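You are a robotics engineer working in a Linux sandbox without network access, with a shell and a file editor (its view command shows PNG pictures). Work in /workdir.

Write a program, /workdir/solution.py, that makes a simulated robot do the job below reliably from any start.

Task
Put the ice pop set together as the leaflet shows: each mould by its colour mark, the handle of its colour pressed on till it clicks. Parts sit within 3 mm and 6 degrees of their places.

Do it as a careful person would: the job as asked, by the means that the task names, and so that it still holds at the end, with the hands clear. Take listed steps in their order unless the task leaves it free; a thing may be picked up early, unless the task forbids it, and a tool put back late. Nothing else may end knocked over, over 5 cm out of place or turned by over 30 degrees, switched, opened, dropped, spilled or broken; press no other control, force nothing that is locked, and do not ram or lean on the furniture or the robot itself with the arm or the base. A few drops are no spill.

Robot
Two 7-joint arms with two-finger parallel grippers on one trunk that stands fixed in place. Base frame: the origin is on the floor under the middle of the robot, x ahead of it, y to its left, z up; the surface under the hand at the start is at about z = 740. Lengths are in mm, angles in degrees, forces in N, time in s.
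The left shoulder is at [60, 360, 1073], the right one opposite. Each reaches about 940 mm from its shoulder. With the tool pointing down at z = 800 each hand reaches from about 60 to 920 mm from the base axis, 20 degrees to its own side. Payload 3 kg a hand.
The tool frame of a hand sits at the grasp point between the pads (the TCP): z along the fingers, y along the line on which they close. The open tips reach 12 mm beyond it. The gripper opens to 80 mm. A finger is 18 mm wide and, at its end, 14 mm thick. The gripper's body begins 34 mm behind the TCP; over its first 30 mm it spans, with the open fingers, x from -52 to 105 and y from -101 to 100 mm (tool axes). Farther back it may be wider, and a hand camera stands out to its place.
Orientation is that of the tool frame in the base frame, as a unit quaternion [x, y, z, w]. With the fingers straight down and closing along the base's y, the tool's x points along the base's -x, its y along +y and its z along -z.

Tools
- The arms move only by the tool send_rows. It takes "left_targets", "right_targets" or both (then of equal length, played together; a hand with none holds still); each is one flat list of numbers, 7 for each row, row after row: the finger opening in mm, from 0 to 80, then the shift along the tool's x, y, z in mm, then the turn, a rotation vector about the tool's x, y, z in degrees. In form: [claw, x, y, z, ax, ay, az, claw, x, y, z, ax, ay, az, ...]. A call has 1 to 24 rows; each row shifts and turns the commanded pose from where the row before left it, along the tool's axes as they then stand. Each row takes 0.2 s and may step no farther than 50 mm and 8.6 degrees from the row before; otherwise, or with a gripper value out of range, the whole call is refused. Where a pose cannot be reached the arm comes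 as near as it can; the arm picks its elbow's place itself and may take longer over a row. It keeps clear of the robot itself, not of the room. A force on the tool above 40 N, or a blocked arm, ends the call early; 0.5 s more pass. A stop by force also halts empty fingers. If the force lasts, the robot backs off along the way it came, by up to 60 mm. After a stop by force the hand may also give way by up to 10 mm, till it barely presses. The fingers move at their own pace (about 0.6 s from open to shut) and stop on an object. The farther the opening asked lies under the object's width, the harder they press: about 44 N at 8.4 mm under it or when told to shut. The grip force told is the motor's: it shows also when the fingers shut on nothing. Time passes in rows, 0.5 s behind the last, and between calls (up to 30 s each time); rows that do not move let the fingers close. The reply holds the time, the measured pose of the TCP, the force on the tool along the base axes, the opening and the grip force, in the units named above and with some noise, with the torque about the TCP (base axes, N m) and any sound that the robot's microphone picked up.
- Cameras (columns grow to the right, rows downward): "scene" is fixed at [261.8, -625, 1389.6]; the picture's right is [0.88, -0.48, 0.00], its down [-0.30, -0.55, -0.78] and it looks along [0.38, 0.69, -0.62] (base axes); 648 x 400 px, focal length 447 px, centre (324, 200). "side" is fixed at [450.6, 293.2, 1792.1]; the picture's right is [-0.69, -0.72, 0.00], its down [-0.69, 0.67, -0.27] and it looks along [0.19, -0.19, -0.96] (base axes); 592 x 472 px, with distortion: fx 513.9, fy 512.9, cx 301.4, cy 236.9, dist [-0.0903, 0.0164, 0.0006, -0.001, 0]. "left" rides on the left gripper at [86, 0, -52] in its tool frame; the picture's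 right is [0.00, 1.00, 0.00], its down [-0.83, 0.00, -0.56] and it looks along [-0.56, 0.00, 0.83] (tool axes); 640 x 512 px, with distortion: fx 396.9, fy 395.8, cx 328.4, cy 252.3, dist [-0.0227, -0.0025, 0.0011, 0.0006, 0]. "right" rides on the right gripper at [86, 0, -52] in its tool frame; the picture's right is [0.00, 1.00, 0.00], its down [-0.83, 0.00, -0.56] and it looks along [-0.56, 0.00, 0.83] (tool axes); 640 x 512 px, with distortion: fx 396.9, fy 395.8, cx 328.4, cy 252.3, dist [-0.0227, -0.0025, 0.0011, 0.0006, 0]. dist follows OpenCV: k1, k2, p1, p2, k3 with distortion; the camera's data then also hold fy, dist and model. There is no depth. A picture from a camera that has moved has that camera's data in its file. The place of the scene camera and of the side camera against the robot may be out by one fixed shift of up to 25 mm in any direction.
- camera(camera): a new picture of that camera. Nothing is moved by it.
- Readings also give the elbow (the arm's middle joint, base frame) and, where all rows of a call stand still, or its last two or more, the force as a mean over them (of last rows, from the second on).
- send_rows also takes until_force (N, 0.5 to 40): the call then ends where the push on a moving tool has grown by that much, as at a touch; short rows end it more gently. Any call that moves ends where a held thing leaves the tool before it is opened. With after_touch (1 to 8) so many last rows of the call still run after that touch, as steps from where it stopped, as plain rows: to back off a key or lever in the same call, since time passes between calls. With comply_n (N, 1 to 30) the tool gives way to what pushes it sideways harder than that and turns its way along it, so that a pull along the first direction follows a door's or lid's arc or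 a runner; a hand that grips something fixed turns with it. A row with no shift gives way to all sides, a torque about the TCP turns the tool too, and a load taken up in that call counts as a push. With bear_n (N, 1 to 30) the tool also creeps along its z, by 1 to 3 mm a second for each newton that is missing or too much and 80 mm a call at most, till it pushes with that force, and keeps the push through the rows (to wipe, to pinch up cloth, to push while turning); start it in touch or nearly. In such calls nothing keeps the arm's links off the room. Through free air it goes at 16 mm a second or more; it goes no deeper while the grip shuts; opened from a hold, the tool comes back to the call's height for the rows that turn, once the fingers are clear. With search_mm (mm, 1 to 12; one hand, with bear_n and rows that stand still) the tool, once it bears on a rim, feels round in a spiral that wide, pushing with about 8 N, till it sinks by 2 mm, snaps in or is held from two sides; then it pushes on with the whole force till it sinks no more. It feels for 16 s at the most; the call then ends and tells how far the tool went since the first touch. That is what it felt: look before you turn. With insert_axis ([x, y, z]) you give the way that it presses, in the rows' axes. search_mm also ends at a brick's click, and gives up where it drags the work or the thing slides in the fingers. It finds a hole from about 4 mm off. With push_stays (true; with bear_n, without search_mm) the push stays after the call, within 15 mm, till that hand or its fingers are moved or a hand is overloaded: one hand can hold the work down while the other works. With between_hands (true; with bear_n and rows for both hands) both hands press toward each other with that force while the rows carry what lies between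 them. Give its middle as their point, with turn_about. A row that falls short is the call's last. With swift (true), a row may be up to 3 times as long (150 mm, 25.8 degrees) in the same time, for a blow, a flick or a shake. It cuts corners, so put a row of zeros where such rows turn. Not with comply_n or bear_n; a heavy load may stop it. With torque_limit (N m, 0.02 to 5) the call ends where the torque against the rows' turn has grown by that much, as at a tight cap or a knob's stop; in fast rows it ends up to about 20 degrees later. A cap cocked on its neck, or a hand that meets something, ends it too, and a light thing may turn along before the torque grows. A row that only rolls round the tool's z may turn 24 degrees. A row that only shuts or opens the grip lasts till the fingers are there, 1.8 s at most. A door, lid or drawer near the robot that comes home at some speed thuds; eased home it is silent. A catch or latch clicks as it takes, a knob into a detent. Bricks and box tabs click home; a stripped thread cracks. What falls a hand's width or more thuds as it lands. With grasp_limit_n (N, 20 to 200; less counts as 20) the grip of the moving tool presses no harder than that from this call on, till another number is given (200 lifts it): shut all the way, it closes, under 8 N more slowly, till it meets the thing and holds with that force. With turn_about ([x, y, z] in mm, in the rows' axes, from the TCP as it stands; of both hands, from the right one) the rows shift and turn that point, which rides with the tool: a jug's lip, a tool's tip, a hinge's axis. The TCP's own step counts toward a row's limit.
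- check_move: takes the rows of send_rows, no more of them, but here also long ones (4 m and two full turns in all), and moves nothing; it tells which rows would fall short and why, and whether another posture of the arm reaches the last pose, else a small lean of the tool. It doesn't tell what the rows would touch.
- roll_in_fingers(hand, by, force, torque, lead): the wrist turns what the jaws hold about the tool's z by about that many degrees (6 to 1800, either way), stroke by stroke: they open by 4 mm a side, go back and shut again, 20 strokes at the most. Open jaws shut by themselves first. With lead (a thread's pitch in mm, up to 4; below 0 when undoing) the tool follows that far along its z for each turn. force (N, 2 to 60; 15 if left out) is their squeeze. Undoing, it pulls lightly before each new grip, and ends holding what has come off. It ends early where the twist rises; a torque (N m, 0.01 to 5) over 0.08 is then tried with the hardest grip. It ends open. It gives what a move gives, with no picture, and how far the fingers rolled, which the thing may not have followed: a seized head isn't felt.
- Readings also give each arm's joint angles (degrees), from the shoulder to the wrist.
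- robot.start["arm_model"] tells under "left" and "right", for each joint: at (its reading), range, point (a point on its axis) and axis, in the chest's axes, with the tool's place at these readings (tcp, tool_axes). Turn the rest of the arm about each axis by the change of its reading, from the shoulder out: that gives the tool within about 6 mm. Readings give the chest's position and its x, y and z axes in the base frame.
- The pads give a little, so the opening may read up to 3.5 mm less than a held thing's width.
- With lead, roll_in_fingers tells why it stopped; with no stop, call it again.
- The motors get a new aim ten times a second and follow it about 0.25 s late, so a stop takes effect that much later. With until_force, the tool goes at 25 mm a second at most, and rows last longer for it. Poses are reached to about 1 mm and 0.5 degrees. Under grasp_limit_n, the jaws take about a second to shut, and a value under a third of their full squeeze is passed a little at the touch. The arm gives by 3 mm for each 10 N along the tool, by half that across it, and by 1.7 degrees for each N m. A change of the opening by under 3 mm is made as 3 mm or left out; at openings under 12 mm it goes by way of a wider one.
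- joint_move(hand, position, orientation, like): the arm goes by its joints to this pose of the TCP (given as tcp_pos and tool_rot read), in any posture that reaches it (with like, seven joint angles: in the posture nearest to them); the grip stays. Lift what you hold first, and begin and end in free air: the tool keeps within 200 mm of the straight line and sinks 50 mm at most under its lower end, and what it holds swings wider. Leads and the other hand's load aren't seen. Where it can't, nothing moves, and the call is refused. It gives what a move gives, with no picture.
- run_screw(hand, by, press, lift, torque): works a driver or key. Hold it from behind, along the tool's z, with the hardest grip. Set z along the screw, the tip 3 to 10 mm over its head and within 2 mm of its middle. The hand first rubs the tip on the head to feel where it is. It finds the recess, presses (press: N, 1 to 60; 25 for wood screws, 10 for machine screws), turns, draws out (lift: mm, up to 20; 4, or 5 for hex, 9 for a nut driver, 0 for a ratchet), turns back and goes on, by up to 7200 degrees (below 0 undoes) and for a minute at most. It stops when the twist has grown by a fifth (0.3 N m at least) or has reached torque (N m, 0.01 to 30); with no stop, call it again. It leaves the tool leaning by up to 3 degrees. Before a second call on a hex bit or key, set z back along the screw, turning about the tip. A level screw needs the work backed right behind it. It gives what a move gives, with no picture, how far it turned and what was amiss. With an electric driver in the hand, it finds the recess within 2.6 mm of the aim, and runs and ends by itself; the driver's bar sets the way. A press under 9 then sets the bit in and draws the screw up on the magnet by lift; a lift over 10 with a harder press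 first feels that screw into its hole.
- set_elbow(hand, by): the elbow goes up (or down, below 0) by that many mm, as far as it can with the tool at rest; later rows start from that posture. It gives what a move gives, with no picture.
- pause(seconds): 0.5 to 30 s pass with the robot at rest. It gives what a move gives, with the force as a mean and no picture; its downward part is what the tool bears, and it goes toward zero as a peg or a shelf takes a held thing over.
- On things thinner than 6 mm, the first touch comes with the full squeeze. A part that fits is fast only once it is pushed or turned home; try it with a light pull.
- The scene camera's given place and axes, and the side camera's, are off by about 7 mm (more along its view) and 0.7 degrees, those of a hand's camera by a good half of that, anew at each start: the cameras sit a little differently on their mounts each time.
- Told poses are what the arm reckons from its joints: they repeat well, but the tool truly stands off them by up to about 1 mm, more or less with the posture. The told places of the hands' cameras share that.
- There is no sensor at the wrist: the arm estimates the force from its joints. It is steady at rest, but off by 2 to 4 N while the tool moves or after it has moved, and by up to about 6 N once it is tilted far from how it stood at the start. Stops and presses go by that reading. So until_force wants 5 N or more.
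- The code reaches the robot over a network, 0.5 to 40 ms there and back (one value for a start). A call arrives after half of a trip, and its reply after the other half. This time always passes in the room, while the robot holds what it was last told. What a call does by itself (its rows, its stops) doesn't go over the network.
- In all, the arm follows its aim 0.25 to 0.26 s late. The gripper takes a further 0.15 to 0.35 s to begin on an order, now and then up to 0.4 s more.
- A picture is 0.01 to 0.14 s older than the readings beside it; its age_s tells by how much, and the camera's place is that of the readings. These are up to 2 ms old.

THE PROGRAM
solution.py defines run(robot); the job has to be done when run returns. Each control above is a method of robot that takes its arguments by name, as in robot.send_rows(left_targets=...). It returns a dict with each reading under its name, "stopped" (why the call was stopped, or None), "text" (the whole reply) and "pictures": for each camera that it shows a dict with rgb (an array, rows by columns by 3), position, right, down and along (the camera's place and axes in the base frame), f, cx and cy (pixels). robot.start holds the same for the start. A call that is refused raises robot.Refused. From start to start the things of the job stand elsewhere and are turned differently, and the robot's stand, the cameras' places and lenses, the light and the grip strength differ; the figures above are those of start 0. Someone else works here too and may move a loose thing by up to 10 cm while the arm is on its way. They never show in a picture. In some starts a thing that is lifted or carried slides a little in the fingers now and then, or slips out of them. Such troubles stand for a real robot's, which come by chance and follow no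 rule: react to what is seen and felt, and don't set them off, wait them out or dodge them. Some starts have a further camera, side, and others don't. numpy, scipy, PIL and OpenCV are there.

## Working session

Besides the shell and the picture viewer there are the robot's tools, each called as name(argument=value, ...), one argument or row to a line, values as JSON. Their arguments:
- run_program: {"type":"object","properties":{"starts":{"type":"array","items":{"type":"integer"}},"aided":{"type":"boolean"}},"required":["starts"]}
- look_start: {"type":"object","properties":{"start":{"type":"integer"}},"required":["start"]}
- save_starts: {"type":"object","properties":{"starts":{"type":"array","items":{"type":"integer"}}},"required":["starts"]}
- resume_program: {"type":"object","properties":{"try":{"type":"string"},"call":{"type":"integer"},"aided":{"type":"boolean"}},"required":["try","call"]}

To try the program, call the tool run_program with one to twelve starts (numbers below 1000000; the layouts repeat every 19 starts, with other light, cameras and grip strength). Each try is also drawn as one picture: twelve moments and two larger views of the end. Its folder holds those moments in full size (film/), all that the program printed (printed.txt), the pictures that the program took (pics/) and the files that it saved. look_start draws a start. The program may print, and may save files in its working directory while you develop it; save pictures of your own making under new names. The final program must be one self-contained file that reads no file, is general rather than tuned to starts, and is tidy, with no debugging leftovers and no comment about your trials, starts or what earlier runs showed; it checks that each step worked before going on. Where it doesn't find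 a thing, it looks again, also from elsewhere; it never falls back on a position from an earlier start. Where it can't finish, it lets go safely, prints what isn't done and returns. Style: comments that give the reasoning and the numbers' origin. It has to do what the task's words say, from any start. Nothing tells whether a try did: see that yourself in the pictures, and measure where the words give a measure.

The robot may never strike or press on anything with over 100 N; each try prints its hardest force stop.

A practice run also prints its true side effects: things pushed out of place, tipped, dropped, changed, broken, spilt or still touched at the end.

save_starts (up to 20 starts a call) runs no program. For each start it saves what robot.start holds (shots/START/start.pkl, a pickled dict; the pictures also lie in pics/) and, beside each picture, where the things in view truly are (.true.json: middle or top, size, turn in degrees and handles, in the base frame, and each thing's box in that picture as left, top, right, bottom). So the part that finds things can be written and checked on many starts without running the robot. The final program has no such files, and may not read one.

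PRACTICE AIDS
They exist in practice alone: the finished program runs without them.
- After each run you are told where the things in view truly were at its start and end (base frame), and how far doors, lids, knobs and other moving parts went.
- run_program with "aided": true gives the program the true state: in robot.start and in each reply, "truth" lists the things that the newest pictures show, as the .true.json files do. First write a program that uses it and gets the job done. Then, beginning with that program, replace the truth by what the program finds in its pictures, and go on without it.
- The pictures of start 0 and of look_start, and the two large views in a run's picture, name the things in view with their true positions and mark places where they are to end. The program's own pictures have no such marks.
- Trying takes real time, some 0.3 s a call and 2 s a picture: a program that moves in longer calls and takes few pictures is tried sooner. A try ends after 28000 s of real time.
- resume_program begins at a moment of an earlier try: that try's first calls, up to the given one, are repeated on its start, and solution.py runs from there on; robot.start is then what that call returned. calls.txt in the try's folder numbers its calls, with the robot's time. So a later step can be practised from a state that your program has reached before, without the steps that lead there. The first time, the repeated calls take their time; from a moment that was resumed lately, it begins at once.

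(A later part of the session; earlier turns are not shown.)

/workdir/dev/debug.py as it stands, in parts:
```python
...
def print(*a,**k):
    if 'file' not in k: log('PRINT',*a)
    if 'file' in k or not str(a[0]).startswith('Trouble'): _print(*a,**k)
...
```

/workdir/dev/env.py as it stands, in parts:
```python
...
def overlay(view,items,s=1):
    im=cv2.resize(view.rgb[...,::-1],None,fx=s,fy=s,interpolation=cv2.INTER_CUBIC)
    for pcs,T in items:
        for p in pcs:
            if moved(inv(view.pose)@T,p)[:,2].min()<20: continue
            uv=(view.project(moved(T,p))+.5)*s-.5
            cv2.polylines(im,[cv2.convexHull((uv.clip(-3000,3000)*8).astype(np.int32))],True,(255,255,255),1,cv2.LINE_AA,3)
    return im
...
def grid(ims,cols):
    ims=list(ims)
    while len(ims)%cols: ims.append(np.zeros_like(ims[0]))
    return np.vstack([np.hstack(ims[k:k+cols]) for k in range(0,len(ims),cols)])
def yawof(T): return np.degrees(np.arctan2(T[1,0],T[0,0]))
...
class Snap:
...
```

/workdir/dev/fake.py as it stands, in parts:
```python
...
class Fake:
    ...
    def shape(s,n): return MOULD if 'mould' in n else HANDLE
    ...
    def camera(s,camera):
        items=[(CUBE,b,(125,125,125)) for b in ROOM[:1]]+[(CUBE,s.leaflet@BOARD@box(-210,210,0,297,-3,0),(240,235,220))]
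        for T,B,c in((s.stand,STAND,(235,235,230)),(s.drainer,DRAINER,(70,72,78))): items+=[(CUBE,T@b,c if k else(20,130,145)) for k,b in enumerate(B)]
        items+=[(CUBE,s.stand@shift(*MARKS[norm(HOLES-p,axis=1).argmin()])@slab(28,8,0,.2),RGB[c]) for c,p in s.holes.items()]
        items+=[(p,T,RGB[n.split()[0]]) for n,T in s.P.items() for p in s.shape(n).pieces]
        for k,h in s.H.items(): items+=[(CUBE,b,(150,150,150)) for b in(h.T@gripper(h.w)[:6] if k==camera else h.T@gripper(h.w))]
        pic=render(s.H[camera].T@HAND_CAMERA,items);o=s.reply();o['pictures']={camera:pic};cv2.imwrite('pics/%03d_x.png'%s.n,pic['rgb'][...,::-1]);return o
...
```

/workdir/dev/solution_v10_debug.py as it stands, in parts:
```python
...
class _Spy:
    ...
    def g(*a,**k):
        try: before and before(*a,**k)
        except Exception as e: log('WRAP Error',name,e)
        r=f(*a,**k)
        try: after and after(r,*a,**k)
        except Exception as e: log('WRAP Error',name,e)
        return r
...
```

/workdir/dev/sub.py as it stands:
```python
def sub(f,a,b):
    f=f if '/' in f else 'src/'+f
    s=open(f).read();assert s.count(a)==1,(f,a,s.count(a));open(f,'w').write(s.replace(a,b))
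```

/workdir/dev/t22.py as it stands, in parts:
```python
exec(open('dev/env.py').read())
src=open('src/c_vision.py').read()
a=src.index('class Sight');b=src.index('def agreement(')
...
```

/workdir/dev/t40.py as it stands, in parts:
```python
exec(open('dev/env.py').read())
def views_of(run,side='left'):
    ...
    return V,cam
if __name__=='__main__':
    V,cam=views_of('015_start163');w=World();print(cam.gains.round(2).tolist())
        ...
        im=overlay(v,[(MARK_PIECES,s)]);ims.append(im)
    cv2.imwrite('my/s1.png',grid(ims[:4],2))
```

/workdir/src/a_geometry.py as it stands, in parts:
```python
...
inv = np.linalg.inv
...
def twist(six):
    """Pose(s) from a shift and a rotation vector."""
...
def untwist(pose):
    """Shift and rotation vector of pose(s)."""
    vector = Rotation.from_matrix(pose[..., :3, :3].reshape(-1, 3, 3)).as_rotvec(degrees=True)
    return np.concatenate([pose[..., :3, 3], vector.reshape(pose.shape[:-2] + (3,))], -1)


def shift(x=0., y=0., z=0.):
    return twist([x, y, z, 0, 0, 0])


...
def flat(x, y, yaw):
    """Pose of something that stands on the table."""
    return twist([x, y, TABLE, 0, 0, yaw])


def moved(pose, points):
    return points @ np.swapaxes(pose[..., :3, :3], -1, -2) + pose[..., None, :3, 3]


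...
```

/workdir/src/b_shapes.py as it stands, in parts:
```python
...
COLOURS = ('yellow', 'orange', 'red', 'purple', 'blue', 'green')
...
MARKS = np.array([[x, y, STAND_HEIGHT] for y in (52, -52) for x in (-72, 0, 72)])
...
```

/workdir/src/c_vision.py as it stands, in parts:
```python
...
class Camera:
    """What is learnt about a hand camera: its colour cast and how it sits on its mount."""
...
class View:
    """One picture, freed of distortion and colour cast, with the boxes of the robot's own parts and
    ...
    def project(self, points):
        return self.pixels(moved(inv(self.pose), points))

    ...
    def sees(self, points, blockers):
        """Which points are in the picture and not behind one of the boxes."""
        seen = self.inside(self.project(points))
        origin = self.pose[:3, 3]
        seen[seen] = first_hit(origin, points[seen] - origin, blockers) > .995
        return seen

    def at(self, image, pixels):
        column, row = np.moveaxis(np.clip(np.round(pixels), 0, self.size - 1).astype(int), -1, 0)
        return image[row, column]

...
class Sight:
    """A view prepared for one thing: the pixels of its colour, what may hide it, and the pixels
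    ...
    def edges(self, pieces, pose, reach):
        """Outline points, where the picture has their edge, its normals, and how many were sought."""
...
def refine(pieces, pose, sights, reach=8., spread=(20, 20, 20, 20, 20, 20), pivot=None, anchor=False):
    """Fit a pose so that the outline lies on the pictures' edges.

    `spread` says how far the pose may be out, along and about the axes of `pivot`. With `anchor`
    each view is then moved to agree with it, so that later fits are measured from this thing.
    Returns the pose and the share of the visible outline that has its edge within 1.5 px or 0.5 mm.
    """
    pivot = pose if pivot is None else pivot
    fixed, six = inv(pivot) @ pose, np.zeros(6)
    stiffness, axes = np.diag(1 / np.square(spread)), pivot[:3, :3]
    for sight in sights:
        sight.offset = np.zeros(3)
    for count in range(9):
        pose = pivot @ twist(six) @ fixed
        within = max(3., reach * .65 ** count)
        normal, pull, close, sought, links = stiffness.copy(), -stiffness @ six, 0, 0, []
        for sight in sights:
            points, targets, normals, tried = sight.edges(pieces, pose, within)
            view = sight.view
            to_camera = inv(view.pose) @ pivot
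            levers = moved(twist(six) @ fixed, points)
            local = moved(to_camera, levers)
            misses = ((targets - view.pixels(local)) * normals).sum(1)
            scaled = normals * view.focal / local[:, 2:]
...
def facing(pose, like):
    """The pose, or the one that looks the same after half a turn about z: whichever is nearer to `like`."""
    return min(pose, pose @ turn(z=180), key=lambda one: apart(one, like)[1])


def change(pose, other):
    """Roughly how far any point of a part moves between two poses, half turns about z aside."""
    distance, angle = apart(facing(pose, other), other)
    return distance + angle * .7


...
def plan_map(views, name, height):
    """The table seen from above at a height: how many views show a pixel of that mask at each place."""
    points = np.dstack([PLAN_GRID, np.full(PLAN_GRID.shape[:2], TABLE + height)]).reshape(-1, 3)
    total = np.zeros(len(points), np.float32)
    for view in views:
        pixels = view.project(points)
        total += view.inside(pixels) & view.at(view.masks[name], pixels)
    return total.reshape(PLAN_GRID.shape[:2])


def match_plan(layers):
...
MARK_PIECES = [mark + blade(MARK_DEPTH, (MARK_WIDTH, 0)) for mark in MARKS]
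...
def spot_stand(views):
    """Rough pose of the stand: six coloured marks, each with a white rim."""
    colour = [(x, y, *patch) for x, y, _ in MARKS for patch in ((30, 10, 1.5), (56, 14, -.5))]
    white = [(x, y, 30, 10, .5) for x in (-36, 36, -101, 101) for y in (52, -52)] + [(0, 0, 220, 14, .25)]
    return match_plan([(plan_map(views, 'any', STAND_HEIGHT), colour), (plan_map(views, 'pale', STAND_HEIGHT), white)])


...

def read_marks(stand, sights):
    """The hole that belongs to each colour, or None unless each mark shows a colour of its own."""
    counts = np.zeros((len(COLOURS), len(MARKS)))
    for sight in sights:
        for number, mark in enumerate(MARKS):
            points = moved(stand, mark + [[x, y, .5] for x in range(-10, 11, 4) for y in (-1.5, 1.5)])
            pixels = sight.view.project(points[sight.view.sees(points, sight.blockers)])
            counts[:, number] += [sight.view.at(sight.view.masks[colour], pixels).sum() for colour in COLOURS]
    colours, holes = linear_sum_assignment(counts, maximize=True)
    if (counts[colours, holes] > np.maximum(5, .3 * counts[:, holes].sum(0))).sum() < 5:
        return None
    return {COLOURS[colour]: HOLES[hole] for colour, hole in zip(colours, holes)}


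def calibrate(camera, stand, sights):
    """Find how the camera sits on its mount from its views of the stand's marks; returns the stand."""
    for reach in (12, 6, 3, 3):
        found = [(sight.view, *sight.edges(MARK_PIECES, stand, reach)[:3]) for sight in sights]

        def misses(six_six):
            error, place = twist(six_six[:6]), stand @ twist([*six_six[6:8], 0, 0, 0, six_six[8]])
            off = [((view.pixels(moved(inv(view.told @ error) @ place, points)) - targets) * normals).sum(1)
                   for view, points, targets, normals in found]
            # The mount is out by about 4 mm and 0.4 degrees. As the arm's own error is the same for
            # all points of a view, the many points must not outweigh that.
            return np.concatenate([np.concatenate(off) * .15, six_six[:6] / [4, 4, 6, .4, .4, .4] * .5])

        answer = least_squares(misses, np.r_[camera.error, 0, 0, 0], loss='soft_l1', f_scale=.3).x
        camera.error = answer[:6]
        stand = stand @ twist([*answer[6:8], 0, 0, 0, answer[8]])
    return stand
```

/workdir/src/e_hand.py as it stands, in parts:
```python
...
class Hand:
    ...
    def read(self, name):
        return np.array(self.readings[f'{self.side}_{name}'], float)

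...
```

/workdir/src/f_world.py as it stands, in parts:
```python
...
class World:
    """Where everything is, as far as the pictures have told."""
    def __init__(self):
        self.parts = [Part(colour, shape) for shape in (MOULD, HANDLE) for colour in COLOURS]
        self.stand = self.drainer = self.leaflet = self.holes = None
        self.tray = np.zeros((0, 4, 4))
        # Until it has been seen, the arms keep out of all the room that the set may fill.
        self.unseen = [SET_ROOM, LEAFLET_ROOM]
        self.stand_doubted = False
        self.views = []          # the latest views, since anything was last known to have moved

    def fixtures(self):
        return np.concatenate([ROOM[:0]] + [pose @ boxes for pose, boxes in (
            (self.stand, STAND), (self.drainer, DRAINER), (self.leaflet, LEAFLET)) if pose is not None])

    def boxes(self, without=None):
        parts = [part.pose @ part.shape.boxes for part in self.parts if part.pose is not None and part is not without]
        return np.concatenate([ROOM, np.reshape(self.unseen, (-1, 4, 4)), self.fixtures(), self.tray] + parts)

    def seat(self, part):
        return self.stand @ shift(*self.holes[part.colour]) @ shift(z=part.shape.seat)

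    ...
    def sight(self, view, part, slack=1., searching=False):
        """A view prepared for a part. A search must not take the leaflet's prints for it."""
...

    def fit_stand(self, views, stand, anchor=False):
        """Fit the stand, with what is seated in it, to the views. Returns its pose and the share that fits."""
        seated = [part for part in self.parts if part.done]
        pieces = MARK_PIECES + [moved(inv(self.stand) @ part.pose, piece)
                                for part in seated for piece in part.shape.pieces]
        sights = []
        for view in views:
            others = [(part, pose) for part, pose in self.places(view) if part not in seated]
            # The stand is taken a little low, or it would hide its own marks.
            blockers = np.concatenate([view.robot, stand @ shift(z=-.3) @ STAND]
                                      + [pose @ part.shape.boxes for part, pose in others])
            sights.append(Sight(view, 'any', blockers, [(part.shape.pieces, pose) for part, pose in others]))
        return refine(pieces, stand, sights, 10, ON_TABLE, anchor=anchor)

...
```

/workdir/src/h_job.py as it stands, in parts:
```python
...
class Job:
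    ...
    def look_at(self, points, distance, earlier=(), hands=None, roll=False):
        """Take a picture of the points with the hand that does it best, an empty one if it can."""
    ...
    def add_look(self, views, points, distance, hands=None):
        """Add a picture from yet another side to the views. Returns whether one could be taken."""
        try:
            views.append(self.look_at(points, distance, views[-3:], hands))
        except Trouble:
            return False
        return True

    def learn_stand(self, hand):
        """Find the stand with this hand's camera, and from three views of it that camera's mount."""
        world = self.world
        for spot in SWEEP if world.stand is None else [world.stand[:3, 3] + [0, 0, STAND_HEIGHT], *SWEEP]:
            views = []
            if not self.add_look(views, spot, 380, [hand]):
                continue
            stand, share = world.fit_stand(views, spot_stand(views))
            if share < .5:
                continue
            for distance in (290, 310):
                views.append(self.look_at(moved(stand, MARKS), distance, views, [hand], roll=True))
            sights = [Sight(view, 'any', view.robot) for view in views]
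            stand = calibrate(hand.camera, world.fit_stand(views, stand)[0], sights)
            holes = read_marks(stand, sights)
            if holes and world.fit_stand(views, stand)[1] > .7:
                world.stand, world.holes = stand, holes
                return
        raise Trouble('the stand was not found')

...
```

```bash
cd /workdir && python - <<'E'
exec(open('dev/sub.py').read())
sub('f_world.py','''    def fit_stand(self, views, stand, anchor=False):''','''    def fit_stand(self, views, stand, slack=1., anchor=False):''')
sub('f_world.py','''            sights.append(Sight(view, 'any', blockers, [(part.shape.pieces, pose) for part, pose in others]))
''','''            sights.append(Sight(view, 'any', blockers, [(part.shape.pieces, pose) for part, pose in others], slack))
''')
sub('h_job.py','''            stand, share = world.fit_stand(views, spot_stand(views))
            if share < .5:
                continue
''','''            # The camera may still be out by 20 mm along its view, which shows the stand 5 % too large or small.
            hand.camera.error = np.zeros(6)
            stand, share = world.fit_stand(views, spot_stand(views), slack=10)
            if share < .5:
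                continue
''')
sub('h_job.py','''calibrate(hand.camera, world.fit_stand(views, stand)[0], sights)''','''calibrate(hand.camera, world.fit_stand(views, stand, slack=10)[0], sights)''')
E
cat > dev/t42.py <<'E'
"""calibration under large artificial mount errors"""
exec(open('dev/env.py').read())
from multiprocessing import Pool
def work(a):
    run,side,seed=a;S=Snap(run);rng=np.random.default_rng(seed)
    ks=[k for k,e in enumerate(S.d) if e['side']==side][:3];true=S.err[side]
    want=np.r_[rng.normal(0,5,2),rng.choice([-1,1])*rng.uniform(12,24),rng.normal(0,.6,3)]
    cam=Camera();V=[]
    for k in ks:
        e=S.d[k];v=View(dict(e['pic'],rgb=cv2.imread(S.pics[k])[...,::-1].copy()),cam,e['robot'])
        v.told=v.told@twist(true)@inv(twist(want));V.append(v)
    w=World();ref=next(e['stand'] for e in S.d if 'pick' in e['why'])
    st,share=w.fit_stand(V[:1],spot_stand(V[:1]),slack=10)
    sights=[Sight(v,'any',v.robot) for v in V]
    st=calibrate(cam,w.fit_stand(V,st,slack=10)[0],sights);holes=read_marks(st,sights)
    return run,side,want,share,cam.error-want,w.fit_stand(V,st)[1],bool(holes),change(st,ref)
if __name__=='__main__':
    runs=[os.path.basename(r) for r in sorted(glob.glob('runs/01[34]_*'))]
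    R=Pool(2).map(work,[(r,s,k*2+i) for k,r in enumerate(runs) for i,s in enumerate(('left','right'))])
    for r in R: print(r[0][-3:],r[1][0],r[2],'first %.2f'%r[3],'resid',r[4],'last %.2f'%r[5],r[6],'%.1f'%r[7])
E
OMP_NUM_THREADS=1 timeout 550 python dev/t42.py
```

```text
133 l [  0.6  -0.7 -12.2  -0.3   0.2   0.8] first 0.18 resid [ 0.5 -0.1 -0.2 -0.  -0.1 -0.3] last 0.98 True 1.7
133 r [  1.7   4.1 -23.4   0.5   0.3  -0.3] first 0.28 resid [ 0.9 -1.3  0.1 -0.2 -0.2  0.1] last 0.95 True 0.2
134 l [  0.9  -2.6 -13.1   1.1   0.7  -0.2] first 0.17 resid [ 0.8 -0.9 -0.  -0.1 -0.2  0.3] last 0.93 True 1.1
134 r [ 10.2 -12.8 -19.   -0.3  -0.1  -1.2] first 0.10 resid [-5.   5.   2.3  0.5  0.1  1.2] last 0.97 True 4.4
135 l [-3.3 -0.9 13.  -1.  -0.  -0.4] first 0.91 resid [ 0.5  0.9  0.5  0.2 -0.1  0.2] last 0.96 True 1.3
135 r [ -4.   -6.6 -15.4   0.7   0.1  -0.3] first 0.31 resid [ 4.   6.6  1.7 -0.7 -0.1  0.3] last 0.27 True 12.1
136 l [ 5.3  8.9 16.5 -0.8 -0.1  0.6] first 0.93 resid [-9.  -6.3  0.6  0.6 -0.  -0.6] last 0.40 True 15.2
136 r [ 0.   1.5 14.7 -0.3 -0.6  0. ] first 0.89 resid [-1.9  1.4  0.9  0.3  0.3  0. ] last 0.95 True 0.8
137 l [ -8.7  -6.7 -21.5  -1.4  -0.1  -0.6] first 0.15 resid [ 0.3  1.1  0.3  0.2 -0.1  0. ] last 0.96 True 1.6
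137 r [ -4.    1.2 -21.3   0.7  -0.3   0.3] first 0.35 resid [-0.4 -0.7 -0.4 -0.1  0.1 -0.2] last 0.97 True 0.3
138 l [-5.5 -3.6 13.8 -0.1  0.1  0.5] first 0.87 resid [-0.6  0.6  0.8  0.1  0.  -0.3] last 0.95 True 1.3
138 r [ 0.2  6.8 12.3 -0.2 -0.3  0.3] first 0.95 resid [-0.9  0.6  0.5  0.1  0.2 -0.2] last 0.94 True 0.5
139 l [ -0.    5.2 -14.2   1.   -0.7  -0.4] first 0.18 resid [-0.5 -2.6  0.1 -0.5  0.1  0. ] last 0.99 True 2.6
139 r [  9.1 -15.4 -15.1   0.8   0.2   1.1] first 0.25 resid [-9.1 15.4  1.8 -0.8 -0.2 -1.1] last 0.29 True 24.7
140 l [  3.5  -4.9 -22.3  -0.2   0.7   0. ] first 0.20 resid [-0.1  1.5 -0.5  0.2 -0.  -0. ] last 0.96 True 1.2
140 r [ -7.2  -4.7 -13.8   0.3   0.5  -0.9] first 0.37 resid [ 1.7 -1.  -0.6 -0.2 -0.4  0.9] last 0.97 True 1.1
141 l [-3.   3.2 16.2  1.1 -0.2  0.3] first 0.91 resid [ 0.3 -1.7 -0.6 -0.3 -0.  -0.2] last 0.92 True 2.1
141 r [  5.5   1.7 -16.4  -1.1   0.   -0.5] first 0.25 resid [-0.4  0.3 -0.1  0.   0.1  0.2] last 0.97 True 0.4
142 l [-2.2 -5.7 13.   1.2  0.6 -0.2] first 0.91 resid [ 0.9 -1.1  0.  -0.2 -0.2  0.2] last 0.96 True 1.0
142 r [ -1.9   5.  -12.7   0.4  -0.9   0.4] first 0.36 resid [-1.1 -1.  -0.4 -0.2  0.2 -0.2] last 0.94 True 0.7
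143 l [-1.8  6.  18.3  0.2 -0.3 -0.5] first 0.97 resid [-0.5 -1.6 -0.7 -0.3  0.   0.4] last 0.98 True 0.7
143 r [  1.8   7.6 -13.1  -0.   -0.5  -0.5] first 0.32 resid [-0.6  0.2  0.1  0.   0.1  0.3] last 0.95 True 0.3
144 l [-7.  -6.  19.8  0.9 -1.   0.6] first 0.98 resid [ 6.9  6.  -0.6 -0.9  0.7 -0.6] last 0.35 True 17.0
144 r [  2.8   1.1 -13.4   0.3  -1.3   0.5] first 0.32 resid [-0.7 -0.7 -0.6 -0.1  0.2 -0.4] last 0.93 True 0.9
145 l [ 6.8  1.7 18.1 -0.2 -0.1  0.4] first 0.95 resid [-0.5  0.7 -0.2  0.1  0.1 -0.1] last 0.97 True 0.9
145 r [  1.8  -0.  -16.4   0.    0.6   0.6] first 0.20 resid [-0.6 -0.2  0.2 -0.   0.1 -0.1] last 0.95 True 0.3
146 l [ -9.6 -15.1 -20.6   0.8  -0.3  -0. ] first 0.17 resid [12.6 12.8  2.3 -0.6  0.4  0.1] last 0.27 True 22.3
146 r [ 6.3  3.9 15.9  0.5 -0.1 -0.1] first 0.92 resid [-1.5  0.6  1.1  0.1  0.2  0.2] last 0.93 True 1.1
147 l [-6.   0.7 12.4  0.2  0.6 -0. ] first 0.97 resid [ 1.4 -0.3 -0.8 -0.  -0.3  0.3] last 0.97 True 1.0
147 r [ -2.    0.2 -15.2   0.   -0.1   0.2] first 0.31 resid [-0.2  0.5 -0.   0.1  0.1 -0.2] last 0.97 True 0.3
148 l [  7.9   3.7 -19.1  -0.2   1.4  -0.6] first 0.06 resid [-7.1 -3.4 -0.1  0.2 -0.2  0.6] last 0.47 True 9.5
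148 r [-2.   1.3 17.7  0.5  0.2  0.5] first 0.93 resid [ 1.3 -0.7  0.4 -0.1 -0.2 -0.4] last 0.97 True 0.5
149 l [  4.5   3.8 -15.9  -0.4  -1.1   1. ] first 0.30 resid [-3.6  0.6  2.1  0.2  0.6 -0.1] last 0.59 False 103.7
149 r [ 2.  -2.8 15.1 -0.9  0.6 -0.1] first 0.95 resid [-0.4  1.5  0.1  0.3  0.1 -0. ] last 0.95 True 0.2
150 l [ -0.2  -6.3 -19.8   0.4  -0.1   0. ] first 0.02 resid [-0.6  0.4 -0.2  0.   0.1 -0.2] last 0.97 True 2.2
150 r [-5.7  3.9 23.4  0.9  0.  -0.9] first 0.85 resid [-0.5 -0.6 -0.4 -0.1  0.   0.8] last 0.92 True 0.9
151 l [ -5.5  -1.4 -16.8   0.7   0.1   0.2] first 0.24 resid [-0.3 -0.9 -0.7 -0.2  0.1 -0.2] last 0.96 True 1.5
151 r [  4.5  -2.3 -20.4   0.6   0.3  -1.5] first 0.22 resid [-1.3  0.9  1.5  0.1  0.1  0.4] last 0.96 True 1.5
152 l [  7.2   0.7 -12.5   0.3   0.9  -0.7] first 0.32 resid [ 0.7 -0.6  0.8 -0.1 -0.2  0.3] last 0.96 True 1.7
152 r [ 0.1  1.5 15.7 -0.7  0.2  0.3] first 0.91 resid [-0.1  0.8 -0.1  0.2  0.1 -0.3] last 0.98 True 0.6
153 l [ -5.7  -5.3 -12.7  -0.6  -0.6  -0.2] first 0.27 resid [-0.   0.5  0.4  0.1  0.   0.2] last 0.96 True 1.5
153 r [-6.2  1.3 21.9 -0.8  0.7  0.1] first 0.87 resid [ 2.5  0.9  1.2  0.2 -0.4  0.1] last 0.95 True 1.1
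154 l [  1.5  -5.2 -20.4  -1.2  -0.8   0.1] first 0.08 resid [-1.4  1.4 -0.4  0.2  0.2 -0.1] last 0.97 True 1.4
154 r [ 1.2  3.4 22.1 -1.2  0.6  0. ] first 0.89 resid [-1.7  1.6  2.7  0.7 -0.6 -0. ] last 0.63 True 6.5
```

```bash
cd /workdir && cp dev/src_v13/f_world.py src/ && cp dev/src_v13/h_job.py src/ && python - <<'E'
exec(open('dev/sub.py').read())
s=open('src/c_vision.py').read()
a=s.index('def calibrate(')
s=s[:a]+'''def match_marks(view, *guesses):
    """The stand as one view shows it, and the share that fits. Its height is left free: a camera that
    is out by 20 mm along its view shows the marks 5 % too large or too small."""
    fits = (refine(MARK_PIECES, guess, [Sight(view, 'any', view.robot, slack=.01)], 10, (20, 20, 20, .5, .5, 10))
            for guess in (spot_stand([view]), *guesses))
    return max(fits, key=lambda fit: fit[1])


def calibrate(camera, rough, views):
    """Find how the camera sits on its mount from its views of the stand's marks; returns the stand."""
    sights = [Sight(view, 'any', view.robot) for view in views]
    # Until the mount is known the views disagree, so at first each is matched on its own.
    stands = [facing(match_marks(view, rough)[0], rough) for view in views]
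    unknowns = np.r_[camera.error, rough[:2, 3], untwist(rough)[5]]
    for _ in range(3):
        found = [(sight.view, *sight.edges(MARK_PIECES, stand, 3)[:3]) for sight, stand in zip(sights, stands)]

        def misses(trial):
            error, stand = twist(trial[:6]), flat(*trial[6:])
            off = [((view.pixels(moved(inv(view.told @ error) @ stand, points)) - targets) * normals).sum(1)
                   for view, points, targets, normals in found]
            # The mount is out by about 4 mm and 0.4 degrees. As the arm's own error is the same for
            # all points of a view, the many points must not outweigh that.
            return np.concatenate([np.concatenate(off) * .15, trial[:6] / [4, 4, 6, .4, .4, .4] * .5])

        unknowns = least_squares(misses, unknowns, loss='soft_l1', f_scale=.3).x
        camera.error, stands = unknowns[:6], [flat(*unknowns[6:])] * len(views)
    return stands[0]
'''
s=s.replace('''def read_marks(stand, sights):''','''def read_marks(stand, views):''')
s=s.replace('''    for sight in sights:
        for number, mark in enumerate(MARKS):
            points = moved(stand, mark + [[x, y, .5] for x in range(-10, 11, 4) for y in (-1.5, 1.5)])
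            pixels = sight.view.project(points[sight.view.sees(points, sight.blockers)])
            counts[:, number] += [sight.view.at(sight.view.masks[colour], pixels).sum() for colour in COLOURS]
''','''    for view in views:
        for number, mark in enumerate(MARKS):
            points = moved(stand, mark + [[x, y, .5] for x in range(-10, 11, 4) for y in (-1.5, 1.5)])
            pixels = view.project(points[view.sees(points, view.robot)])
            counts[:, number] += [view.at(view.masks[colour], pixels).sum() for colour in COLOURS]
''')
open('src/c_vision.py','w').write(s)
sub('h_job.py','''            views = []
            if not self.add_look(views, spot, 380, [hand]):
                continue
            stand, share = world.fit_stand(views, spot_stand(views))
            if share < .5:
                continue
            for distance in (290, 310):
                views.append(self.look_at(moved(stand, MARKS), distance, views, [hand], roll=True))
            sights = [Sight(view, 'any', view.robot) for view in views]
            stand = calibrate(hand.camera, world.fit_stand(views, stand)[0], sights)
            holes = read_marks(stand, sights)
''','''            views, hand.camera.error = [], np.zeros(6)
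            if not self.add_look(views, spot, 380, [hand]):
                continue
            rough, share = match_marks(views[0])
            if share < .5:
                continue
            for distance in (290, 310):
                views.append(self.look_at(moved(rough, MARKS), distance, views, [hand], roll=True))
            stand = calibrate(hand.camera, rough, views)
            holes = read_marks(stand, views)
''')
sub('dev/t42.py','''    st,share=w.fit_stand(V[:1],spot_stand(V[:1]),slack=10)
    sights=[Sight(v,'any',v.robot) for v in V]
    st=calibrate(cam,w.fit_stand(V,st,slack=10)[0],sights);holes=read_marks(st,sights)
''','''    st,share=match_marks(V[0])
    st=calibrate(cam,st,V);holes=read_marks(st,V)
''')
E
OMP_NUM_THREADS=1 timeout 570 python dev/t42.py
```

```text
133 l [  0.6  -0.7 -12.2  -0.3   0.2   0.8] first 0.99 resid [ 0.5 -0.2 -0.2 -0.  -0.1 -0.4] last 0.98 True 1.7
133 r [  1.7   4.1 -23.4   0.5   0.3  -0.3] first 0.89 resid [ 0.8 -1.3  0.  -0.2 -0.2  0.1] last 0.95 True 0.2
134 l [  0.9  -2.6 -13.1   1.1   0.7  -0.2] first 0.92 resid [ 0.9 -0.9 -0.1 -0.1 -0.2  0.3] last 0.93 True 1.1
134 r [ 10.2 -12.8 -19.   -0.3  -0.1  -1.2] first 0.89 resid [ 0.   1.4 -0.2  0.2 -0.1  0.7] last 0.94 True 0.8
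135 l [-3.3 -0.9 13.  -1.  -0.  -0.4] first 0.93 resid [ 0.6  0.9  0.6  0.2 -0.1  0.2] last 0.95 True 1.4
135 r [ -4.   -6.6 -15.4   0.7   0.1  -0.3] first 0.94 resid [-1.2  0.9  1.4  0.2  0.1  0.4] last 0.94 True 1.5
136 l [ 5.3  8.9 16.5 -0.8 -0.1  0.6] first 0.96 resid [-0.8  0.7 -0.   0.1  0.1 -0.1] last 0.97 True 1.6
136 r [ 0.   1.5 14.7 -0.3 -0.6  0. ] first 0.89 resid [-2.   1.4  0.9  0.2  0.3  0.1] last 0.95 True 0.9
137 l [ -8.7  -6.7 -21.5  -1.4  -0.1  -0.6] first 0.95 resid [ 0.3  1.1  0.3  0.2 -0.1  0. ] last 0.96 True 1.6
137 r [ -4.    1.2 -21.3   0.7  -0.3   0.3] first 0.89 resid [-0.4 -0.7 -0.4 -0.1  0.1 -0.2] last 0.96 True 0.4
138 l [-5.5 -3.6 13.8 -0.1  0.1  0.5] first 0.95 resid [-0.6  0.6  0.9  0.1  0.  -0.2] last 0.95 True 1.4
138 r [ 0.2  6.8 12.3 -0.2 -0.3  0.3] first 0.95 resid [-0.9  0.6  0.5  0.1  0.2 -0.2] last 0.95 True 0.5
139 l [ -0.    5.2 -14.2   1.   -0.7  -0.4] first 0.99 resid [-0.5 -2.6  0.  -0.5  0.1  0. ] last 0.99 True 2.6
139 r [  9.1 -15.4 -15.1   0.8   0.2   1.1] first 0.92 resid [-0.1 -0.9 -0.3 -0.2  0.2 -1. ] last 0.96 True 1.0
140 l [  3.5  -4.9 -22.3  -0.2   0.7   0. ] first 0.96 resid [-0.1  1.5 -0.5  0.2 -0.  -0. ] last 0.96 True 1.2
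140 r [ -7.2  -4.7 -13.8   0.3   0.5  -0.9] first 0.95 resid [ 1.7 -1.  -0.6 -0.2 -0.4  0.9] last 0.97 True 1.2
141 l [-3.   3.2 16.2  1.1 -0.2  0.3] first 0.88 resid [ 0.2 -1.6 -0.6 -0.3 -0.  -0.1] last 0.92 True 2.0
141 r [  5.5   1.7 -16.4  -1.1   0.   -0.5] first 0.85 resid [-0.4  0.3 -0.2  0.   0.   0.2] last 0.97 True 0.4
142 l [-2.2 -5.7 13.   1.2  0.6 -0.2] first 0.91 resid [ 1.  -1.2  0.1 -0.3 -0.2  0.2] last 0.97 True 1.0
142 r [ -1.9   5.  -12.7   0.4  -0.9   0.4] first 0.87 resid [-0.9 -1.1 -0.5 -0.2  0.2 -0.2] last 0.94 True 0.7
143 l [-1.8  6.  18.3  0.2 -0.3 -0.5] first 0.99 resid [-0.4 -1.6 -0.6 -0.3  0.   0.4] last 0.98 True 0.6
143 r [  1.8   7.6 -13.1  -0.   -0.5  -0.5] first 0.92 resid [-0.6  0.2  0.   0.   0.1  0.3] last 0.95 True 0.3
144 l [-7.  -6.  19.8  0.9 -1.   0.6] first 0.97 resid [-0.6 -1.1 -0.9 -0.2  0.1 -0.1] last 0.96 True 1.8
144 r [  2.8   1.1 -13.4   0.3  -1.3   0.5] first 0.89 resid [-0.7 -0.7 -0.6 -0.1  0.2 -0.4] last 0.93 True 0.9
145 l [ 6.8  1.7 18.1 -0.2 -0.1  0.4] first 0.94 resid [-0.4  0.7 -0.1  0.1  0.1 -0.1] last 0.97 True 0.8
145 r [  1.8  -0.  -16.4   0.    0.6   0.6] first 0.95 resid [-0.6 -0.3  0.2 -0.   0.1 -0.1] last 0.95 True 0.2
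146 l [ -9.6 -15.1 -20.6   0.8  -0.3  -0. ] first 0.93 resid [-0.3  0.5 -0.2  0.1  0.1  0.1] last 0.94 True 1.1
146 r [ 6.3  3.9 15.9  0.5 -0.1 -0.1] first 0.92 resid [-1.5  0.8  1.2  0.2  0.2  0.1] last 0.93 True 1.1
147 l [-6.   0.7 12.4  0.2  0.6 -0. ] first 0.96 resid [ 1.3 -0.3 -0.7 -0.  -0.3  0.2] last 0.97 True 0.9
147 r [ -2.    0.2 -15.2   0.   -0.1   0.2] first 0.98 resid [-0.2  0.5 -0.   0.1  0.1 -0.2] last 0.97 True 0.3
148 l [  7.9   3.7 -19.1  -0.2   1.4  -0.6] first 0.99 resid [-0.9 -0.6 -0.6 -0.1  0.1  0.4] last 0.96 True 0.9
148 r [-2.   1.3 17.7  0.5  0.2  0.5] first 0.93 resid [ 1.2 -0.6  0.5 -0.1 -0.2 -0.3] last 0.97 True 0.6
149 l [  4.5   3.8 -15.9  -0.4  -1.1   1. ] first 0.48 resid [ 48.7 -48.5 -23.2   1.   -4.9  -1.1] last 0.38 True 67.0
149 r [ 2.  -2.8 15.1 -0.9  0.6 -0.1] first 0.95 resid [-0.5  1.5  0.1  0.3  0.1 -0. ] last 0.95 True 0.3
150 l [ -0.2  -6.3 -19.8   0.4  -0.1   0. ] first 0.98 resid [-0.6  0.3 -0.3  0.   0.1 -0.2] last 0.98 True 2.2
150 r [-5.7  3.9 23.4  0.9  0.  -0.9] first 0.83 resid [-0.5 -0.4 -0.3 -0.1  0.   0.8] last 0.91 True 0.8
151 l [ -5.5  -1.4 -16.8   0.7   0.1   0.2] first 0.93 resid [-0.4 -0.8 -0.8 -0.2  0.1 -0.1] last 0.96 True 1.5
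151 r [  4.5  -2.3 -20.4   0.6   0.3  -1.5] first 0.96 resid [-1.3  0.9  1.5  0.1  0.1  0.4] last 0.96 True 1.5
152 l [  7.2   0.7 -12.5   0.3   0.9  -0.7] first 0.95 resid [ 0.6 -0.5  0.8 -0.1 -0.1  0.3] last 0.97 True 1.7
152 r [ 0.1  1.5 15.7 -0.7  0.2  0.3] first 0.91 resid [-0.2  0.9 -0.1  0.2  0.1 -0.3] last 0.97 True 0.6
153 l [ -5.7  -5.3 -12.7  -0.6  -0.6  -0.2] first 0.97 resid [-0.   0.5  0.4  0.1  0.   0.2] last 0.96 True 1.5
153 r [-6.2  1.3 21.9 -0.8  0.7  0.1] first 0.90 resid [ 2.6  0.9  1.2  0.2 -0.4  0.1] last 0.95 True 1.1
154 l [  1.5  -5.2 -20.4  -1.2  -0.8   0.1] first 0.97 resid [-1.5  1.3 -0.4  0.2  0.2 -0.1] last 0.97 True 1.4
154 r [ 1.2  3.4 22.1 -1.2  0.6  0. ] first 0.87 resid [-56.   34.   -2.2   0.2  -0.6  -0.3] last 0.29 False 42.6
```

```bash
cd /workdir && cat > dev/t43.py <<'E'
exec(open('dev/env.py').read())
runs=[os.path.basename(r) for r in sorted(glob.glob('runs/01[34]_*'))];ims=[]
for name,i in (('149',0),('154',1)):
    k=[r[-3:] for r in runs].index(name);side=('left','right')[i];S=Snap(runs[k]);rng=np.random.default_rng(k*2+i)
    ks=[k for k,e in enumerate(S.d) if e['side']==side][:3];true=S.err[side]
    want=np.r_[rng.normal(0,5,2),rng.choice([-1,1])*rng.uniform(12,24),rng.normal(0,.6,3)]
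    cam=Camera();V=[]
    for k in ks:
        e=S.d[k];v=View(dict(e['pic'],rgb=cv2.imread(S.pics[k])[...,::-1].copy()),cam,e['robot'])
        v.told=v.told@twist(true)@inv(twist(want));V.append(v)
    for v in V:
        t=time.process_time();g=spot_stand([v]);t=time.process_time()-t;st,sh=match_marks(v,match_marks(V[0])[0]);print(name,g[:2,3],yawof(g),st[:3,3],yawof(st),sh,t)
        ims.append(cv2.resize(overlay(v,[(MARK_PIECES,st),(MARK_PIECES,g)]),None,fx=.66,fy=.66))
cv2.imwrite('my/s1.png',grid(ims,3))
E
OMP_NUM_THREADS=1 python dev/t43.py
```

```text
149 [612.5  35. ] 19.999999999999996 [610.3  32.5 730.2] 20.623360317456793 0.4827586206896552 2.120645894
149 [ 902.5 -200. ] 106.0 [607.1  31.  725.7] 19.753327650395292 0.9655172413793104 2.1844729989999996
149 [642.5 -60. ] 19.999999999999996 [649.7 -59.1 724.3] 20.80961050147958 0.99 2.1784435469999988
154 [630.  112.5] 4.0 [631.8 107.9 765.1] 3.1729201986304556 0.868421052631579 2.131404519
154 [662.5 -15. ] 2.0 [640.   -6.3 767.9] 2.726118457284298 0.5227272727272727 1.9809574120000022
154 [630.  85.] 4.0 [629.5  76.8 749.3] 3.4061900433356547 0.9833333333333333 1.9633360249999967
```

View /workdir/my/s1.png

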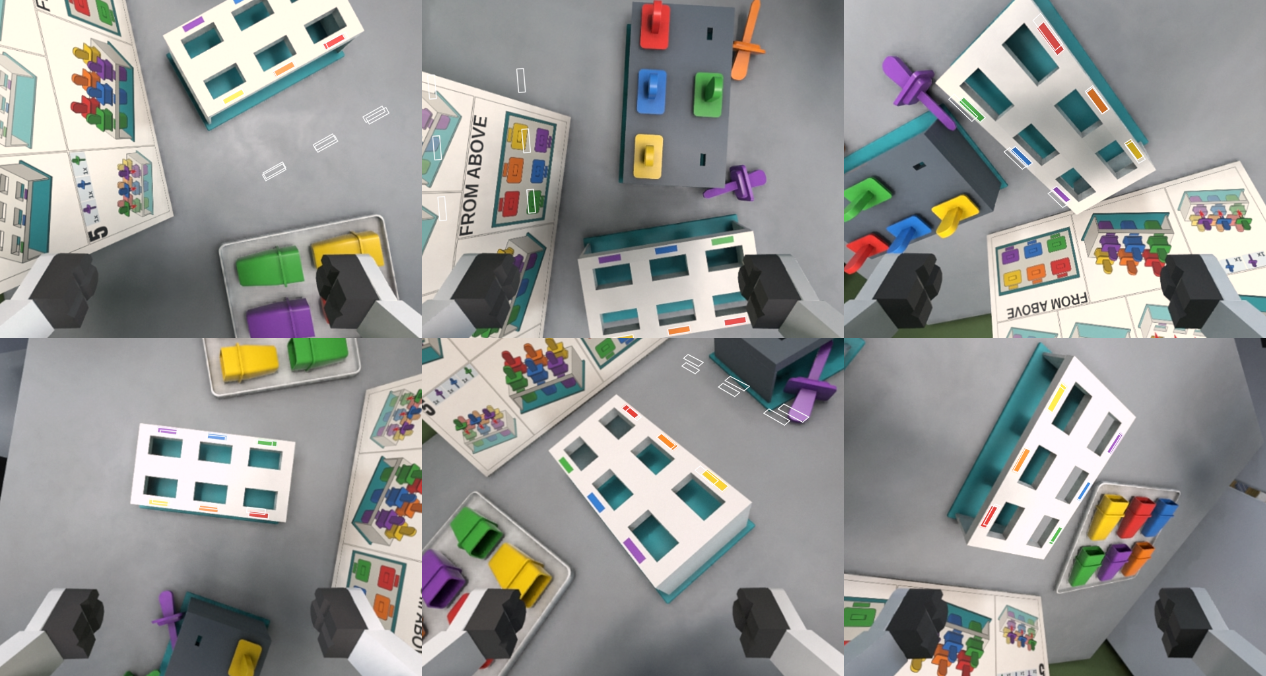

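```bash
cd /workdir && python - <<'E'
exec(open('dev/sub.py').read())
s=open('src/c_vision.py').read()
a=s.index('def match_marks(');b=s.index('def calibrate(')
s=s[:a]+'''def match_marks(view, *guesses):
    """The stand as one view shows it, and the share of all six marks that fits.

    Its height is left free: a camera that is out by 20 mm along its view shows it 5 % too large or
    too small. The rough search may then hit only one row of marks, so both readings of it are tried.
    """
    sight, rough, fits = Sight(view, 'any', view.robot, slack=.01), spot_stand([view]), []
    for guess in [rough @ shift(y=rows * np.ptp(MARKS[:, 1])) for rows in (0, 1, -1)] + list(guesses):
        stand, share = refine(MARK_PIECES, guess, [sight], 10, (20, 20, 20, .5, .5, 10))
        fits.append((stand, share * view.sees(moved(stand, MARKS), view.robot).mean()))
    return max(fits, key=lambda fit: fit[1])


'''+s[b:]
open('src/c_vision.py','w').write(s)
sub('h_job.py','''            rough, share = match_marks(views[0])
            if share < .5:
                continue
            for distance in (290, 310):
''','''            rough, share = match_marks(views[0])
            # If only some marks show, the stand may be at the picture's edge: bring it to the middle.
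            if .3 < share < .7 and self.add_look(views, moved(rough, MARKS), 380, [hand]):
                views = views[1:]
                rough, share = match_marks(views[0])
            if share < .55:
                continue
            for distance in (290, 310):
''')
E
OMP_NUM_THREADS=1 timeout 570 python dev/t42.py | awk '{print}' | sed -E 's/ +/ /g' | cut -c1-150
```

```text
133 l [ 0.6 -0.7 -12.2 -0.3 0.2 0.8] first 0.99 resid [ 0.5 -0.2 -0.2 -0. -0.1 -0.4] last 0.98 True 1.7
133 r [ 1.7 4.1 -23.4 0.5 0.3 -0.3] first 0.89 resid [ 0.8 -1.3 0. -0.2 -0.2 0.1] last 0.95 True 0.2
134 l [ 0.9 -2.6 -13.1 1.1 0.7 -0.2] first 0.92 resid [ 0.9 -0.9 -0.1 -0.1 -0.2 0.3] last 0.93 True 1.1
134 r [ 10.2 -12.8 -19. -0.3 -0.1 -1.2] first 0.89 resid [ 0. 1.4 -0.2 0.2 -0.1 0.7] last 0.94 True 0.8
135 l [-3.3 -0.9 13. -1. -0. -0.4] first 0.93 resid [ 0.6 0.9 0.6 0.2 -0.1 0.2] last 0.95 True 1.4
135 r [ -4. -6.6 -15.4 0.7 0.1 -0.3] first 0.94 resid [-1.2 0.9 1.4 0.2 0.1 0.4] last 0.94 True 1.5
136 l [ 5.3 8.9 16.5 -0.8 -0.1 0.6] first 0.96 resid [-0.8 0.7 -0. 0.1 0.1 -0.1] last 0.97 True 1.6
136 r [ 0. 1.5 14.7 -0.3 -0.6 0. ] first 0.89 resid [-2. 1.4 0.9 0.2 0.3 0.1] last 0.95 True 0.9
137 l [ -8.7 -6.7 -21.5 -1.4 -0.1 -0.6] first 0.95 resid [ 0.3 1.1 0.3 0.2 -0.1 0. ] last 0.96 True 1.6
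137 r [ -4. 1.2 -21.3 0.7 -0.3 0.3] first 0.89 resid [-0.4 -0.7 -0.4 -0.1 0.1 -0.2] last 0.96 True 0.4
138 l [-5.5 -3.6 13.8 -0.1 0.1 0.5] first 0.95 resid [-0.6 0.6 0.9 0.1 0. -0.2] last 0.95 True 1.4
138 r [ 0.2 6.8 12.3 -0.2 -0.3 0.3] first 0.95 resid [-0.9 0.6 0.5 0.1 0.2 -0.2] last 0.95 True 0.5
139 l [ -0. 5.2 -14.2 1. -0.7 -0.4] first 0.99 resid [-0.5 -2.6 0. -0.5 0.1 0. ] last 0.99 True 2.6
139 r [ 9.1 -15.4 -15.1 0.8 0.2 1.1] first 0.92 resid [-0.1 -0.9 -0.3 -0.2 0.2 -1. ] last 0.96 True 1.0
140 l [ 3.5 -4.9 -22.3 -0.2 0.7 0. ] first 0.96 resid [-0.1 1.5 -0.5 0.2 -0. -0. ] last 0.96 True 1.2
140 r [ -7.2 -4.7 -13.8 0.3 0.5 -0.9] first 0.95 resid [ 1.7 -1. -0.6 -0.2 -0.4 0.9] last 0.97 True 1.2
141 l [-3. 3.2 16.2 1.1 -0.2 0.3] first 0.88 resid [ 0.2 -1.6 -0.6 -0.3 -0. -0.1] last 0.92 True 2.0
141 r [ 5.5 1.7 -16.4 -1.1 0. -0.5] first 0.85 resid [-0.4 0.3 -0.2 0. 0. 0.2] last 0.97 True 0.4
142 l [-2.2 -5.7 13. 1.2 0.6 -0.2] first 0.91 resid [ 1. -1.2 0.1 -0.3 -0.2 0.2] last 0.97 True 1.0
142 r [ -1.9 5. -12.7 0.4 -0.9 0.4] first 0.87 resid [-0.9 -1.1 -0.5 -0.2 0.2 -0.2] last 0.94 True 0.7
143 l [-1.8 6. 18.3 0.2 -0.3 -0.5] first 0.99 resid [-0.4 -1.6 -0.6 -0.3 0. 0.4] last 0.98 True 0.6
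143 r [ 1.8 7.6 -13.1 -0. -0.5 -0.5] first 0.92 resid [-0.6 0.2 0. 0. 0.1 0.3] last 0.95 True 0.3
144 l [-7. -6. 19.8 0.9 -1. 0.6] first 0.97 resid [-0.6 -1.1 -0.9 -0.2 0.1 -0.1] last 0.96 True 1.8
144 r [ 2.8 1.1 -13.4 0.3 -1.3 0.5] first 0.89 resid [-0.7 -0.7 -0.6 -0.1 0.2 -0.4] last 0.93 True 0.9
145 l [ 6.8 1.7 18.1 -0.2 -0.1 0.4] first 0.94 resid [-0.4 0.7 -0.1 0.1 0.1 -0.1] last 0.97 True 0.8
145 r [ 1.8 -0. -16.4 0. 0.6 0.6] first 0.95 resid [-0.6 -0.3 0.2 -0. 0.1 -0.1] last 0.95 True 0.2
146 l [ -9.6 -15.1 -20.6 0.8 -0.3 -0. ] first 0.93 resid [-0.3 0.5 -0.2 0.1 0.1 0.1] last 0.94 True 1.1
146 r [ 6.3 3.9 15.9 0.5 -0.1 -0.1] first 0.92 resid [-1.5 0.8 1.2 0.2 0.2 0.1] last 0.93 True 1.1
147 l [-6. 0.7 12.4 0.2 0.6 -0. ] first 0.96 resid [ 1.3 -0.3 -0.7 -0. -0.3 0.2] last 0.97 True 0.9
147 r [ -2. 0.2 -15.2 0. -0.1 0.2] first 0.98 resid [-0.2 0.5 -0. 0.1 0.1 -0.2] last 0.97 True 0.3
148 l [ 7.9 3.7 -19.1 -0.2 1.4 -0.6] first 0.99 resid [-0.9 -0.6 -0.6 -0.1 0.1 0.4] last 0.96 True 0.9
148 r [-2. 1.3 17.7 0.5 0.2 0.5] first 0.93 resid [ 1.2 -0.6 0.5 -0.1 -0.2 -0.3] last 0.97 True 0.6
149 l [ 4.5 3.8 -15.9 -0.4 -1.1 1. ] first 0.63 resid [-0.5 -0.9 1.2 -0.1 0.1 0.1] last 0.97 True 0.5
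149 r [ 2. -2.8 15.1 -0.9 0.6 -0.1] first 0.95 resid [-0.5 1.5 0.1 0.3 0.1 -0. ] last 0.95 True 0.3
150 l [ -0.2 -6.3 -19.8 0.4 -0.1 0. ] first 0.98 resid [-0.6 0.3 -0.3 0. 0.1 -0.2] last 0.98 True 2.2
150 r [-5.7 3.9 23.4 0.9 0. -0.9] first 0.83 resid [-0.5 -0.4 -0.3 -0.1 0. 0.8] last 0.91 True 0.8
151 l [ -5.5 -1.4 -16.8 0.7 0.1 0.2] first 0.93 resid [-0.4 -0.8 -0.8 -0.2 0.1 -0.1] last 0.96 True 1.5
151 r [ 4.5 -2.3 -20.4 0.6 0.3 -1.5] first 0.96 resid [-1.3 0.9 1.5 0.1 0.1 0.4] last 0.96 True 1.5
152 l [ 7.2 0.7 -12.5 0.3 0.9 -0.7] first 0.95 resid [ 0.6 -0.5 0.8 -0.1 -0.1 0.3] last 0.97 True 1.7
152 r [ 0.1 1.5 15.7 -0.7 0.2 0.3] first 0.91 resid [-0.2 0.9 -0.1 0.2 0.1 -0.3] last 0.97 True 0.6
153 l [ -5.7 -5.3 -12.7 -0.6 -0.6 -0.2] first 0.97 resid [-0. 0.5 0.4 0.1 0. 0.2] last 0.96 True 1.5
153 r [-6.2 1.3 21.9 -0.8 0.7 0.1] first 0.90 resid [ 2.6 0.9 1.2 0.2 -0.4 0.1] last 0.95 True 1.1
154 l [ 1.5 -5.2 -20.4 -1.2 -0.8 0.1] first 0.97 resid [-1.5 1.3 -0.4 0.2 0.2 -0.1] last 0.97 True 1.4
154 r [ 1.2 3.4 22.1 -1.2 0.6 0. ] first 0.87 resid [-0.4 1.3 0.5 0.2 0. 0.1] last 0.94 True 0.5
```

```bash
cd /workdir; ls shots | tr '\n' ' '; ls shots/1 shots/1/pics; df -h /workdir | tail -1; du -sh shots/1 runs
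```

```text
0 1 10 11 12 13 14 15 16 17 18 2 3 4 5 6 7 8 9 shots/1:
pics
start.pkl

shots/1/pics:
000_left.json
000_left.png
000_left.true.json
000_right.json
000_right.png
000_right.true.json
000_scene.json
000_scene.png
000_scene.true.json
000_side.json
000_side.png
000_side.true.json
/dev/vda        252G  5.4G   76G   7% /
5.1M	shots/1
3.8G	runs
```

save_starts(
  starts=[1000,1001,1002,1003,1004,1005,1006,1007,1008,1009,1010,1011,1012,1013,1014,1015,1016,1017,1018,1019],
)

```text
shots/1000: start.pkl, pics/000_scene.true.json, pics/000_right.true.json, pics/000_left.true.json, pics/000_side.true.json
shots/1001: start.pkl, pics/000_scene.true.json, pics/000_right.true.json, pics/000_left.true.json, pics/000_side.true.json
shots/1002: start.pkl, pics/000_scene.true.json, pics/000_right.true.json, pics/000_left.true.json, pics/000_side.true.json
shots/1003: start.pkl, pics/000_scene.true.json, pics/000_right.true.json, pics/000_left.true.json, pics/000_side.true.json
shots/1004: start.pkl, pics/000_scene.true.json, pics/000_right.true.json, pics/000_left.true.json, pics/000_side.true.json
shots/1005: start.pkl, pics/000_scene.true.json, pics/000_right.true.json, pics/000_left.true.json, pics/000_side.true.json
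shots/1006: start.pkl, pics/000_scene.true.json, pics/000_right.true.json, pics/000_left.true.json, pics/000_side.true.json
shots/1007: start.pkl, pics/000_scene.true.json, pics/000_right.true.json, pics/000_left.true.json, pics/000_side.true.json
shots/1008: start.pkl, pics/000_scene.true.json, pics/000_right.true.json, pics/000_left.true.json, pics/000_side.true.json
shots/1009: start.pkl, pics/000_scene.true.json, pics/000_right.true.json, pics/000_left.true.json, pics/000_side.true.json
shots/1010: start.pkl, pics/000_scene.true.json, pics/000_right.true.json, pics/000_left.true.json, pics/000_side.true.json
shots/1011: start.pkl, pics/000_scene.true.json, pics/000_right.true.json, pics/000_left.true.json, pics/000_side.true.json
shots/1012: start.pkl, pics/000_scene.true.json, pics/000_right.true.json, pics/000_left.true.json, pics/000_side.true.json
shots/1013: start.pkl, pics/000_scene.true.json, pics/000_right.true.json, pics/000_left.true.json, pics/000_side.true.json
shots/1014: start.pkl, pics/000_scene.true.json, pics/000_right.true.json, pics/000_left.true.json, pics/000_side.true.json
shots/1015: start.pkl, pics/000_scene.true.json, pics/000_right.true.json, pics/000_left.true.json, pics/000_side.true.json
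shots/1016: start.pkl, pics/000_scene.true.json, pics/000_right.true.json, pics/000_left.true.json, pics/000_side.true.json
shots/1017: start.pkl, pics/000_scene.true.json, pics/000_right.true.json, pics/000_left.true.json, pics/000_side.true.json
shots/1018: start.pkl, pics/000_scene.true.json, pics/000_right.true.json, pics/000_left.true.json, pics/000_side.true.json
shots/1019: start.pkl, pics/000_scene.true.json, pics/000_right.true.json, pics/000_left.true.json, pics/000_side.true.json
```

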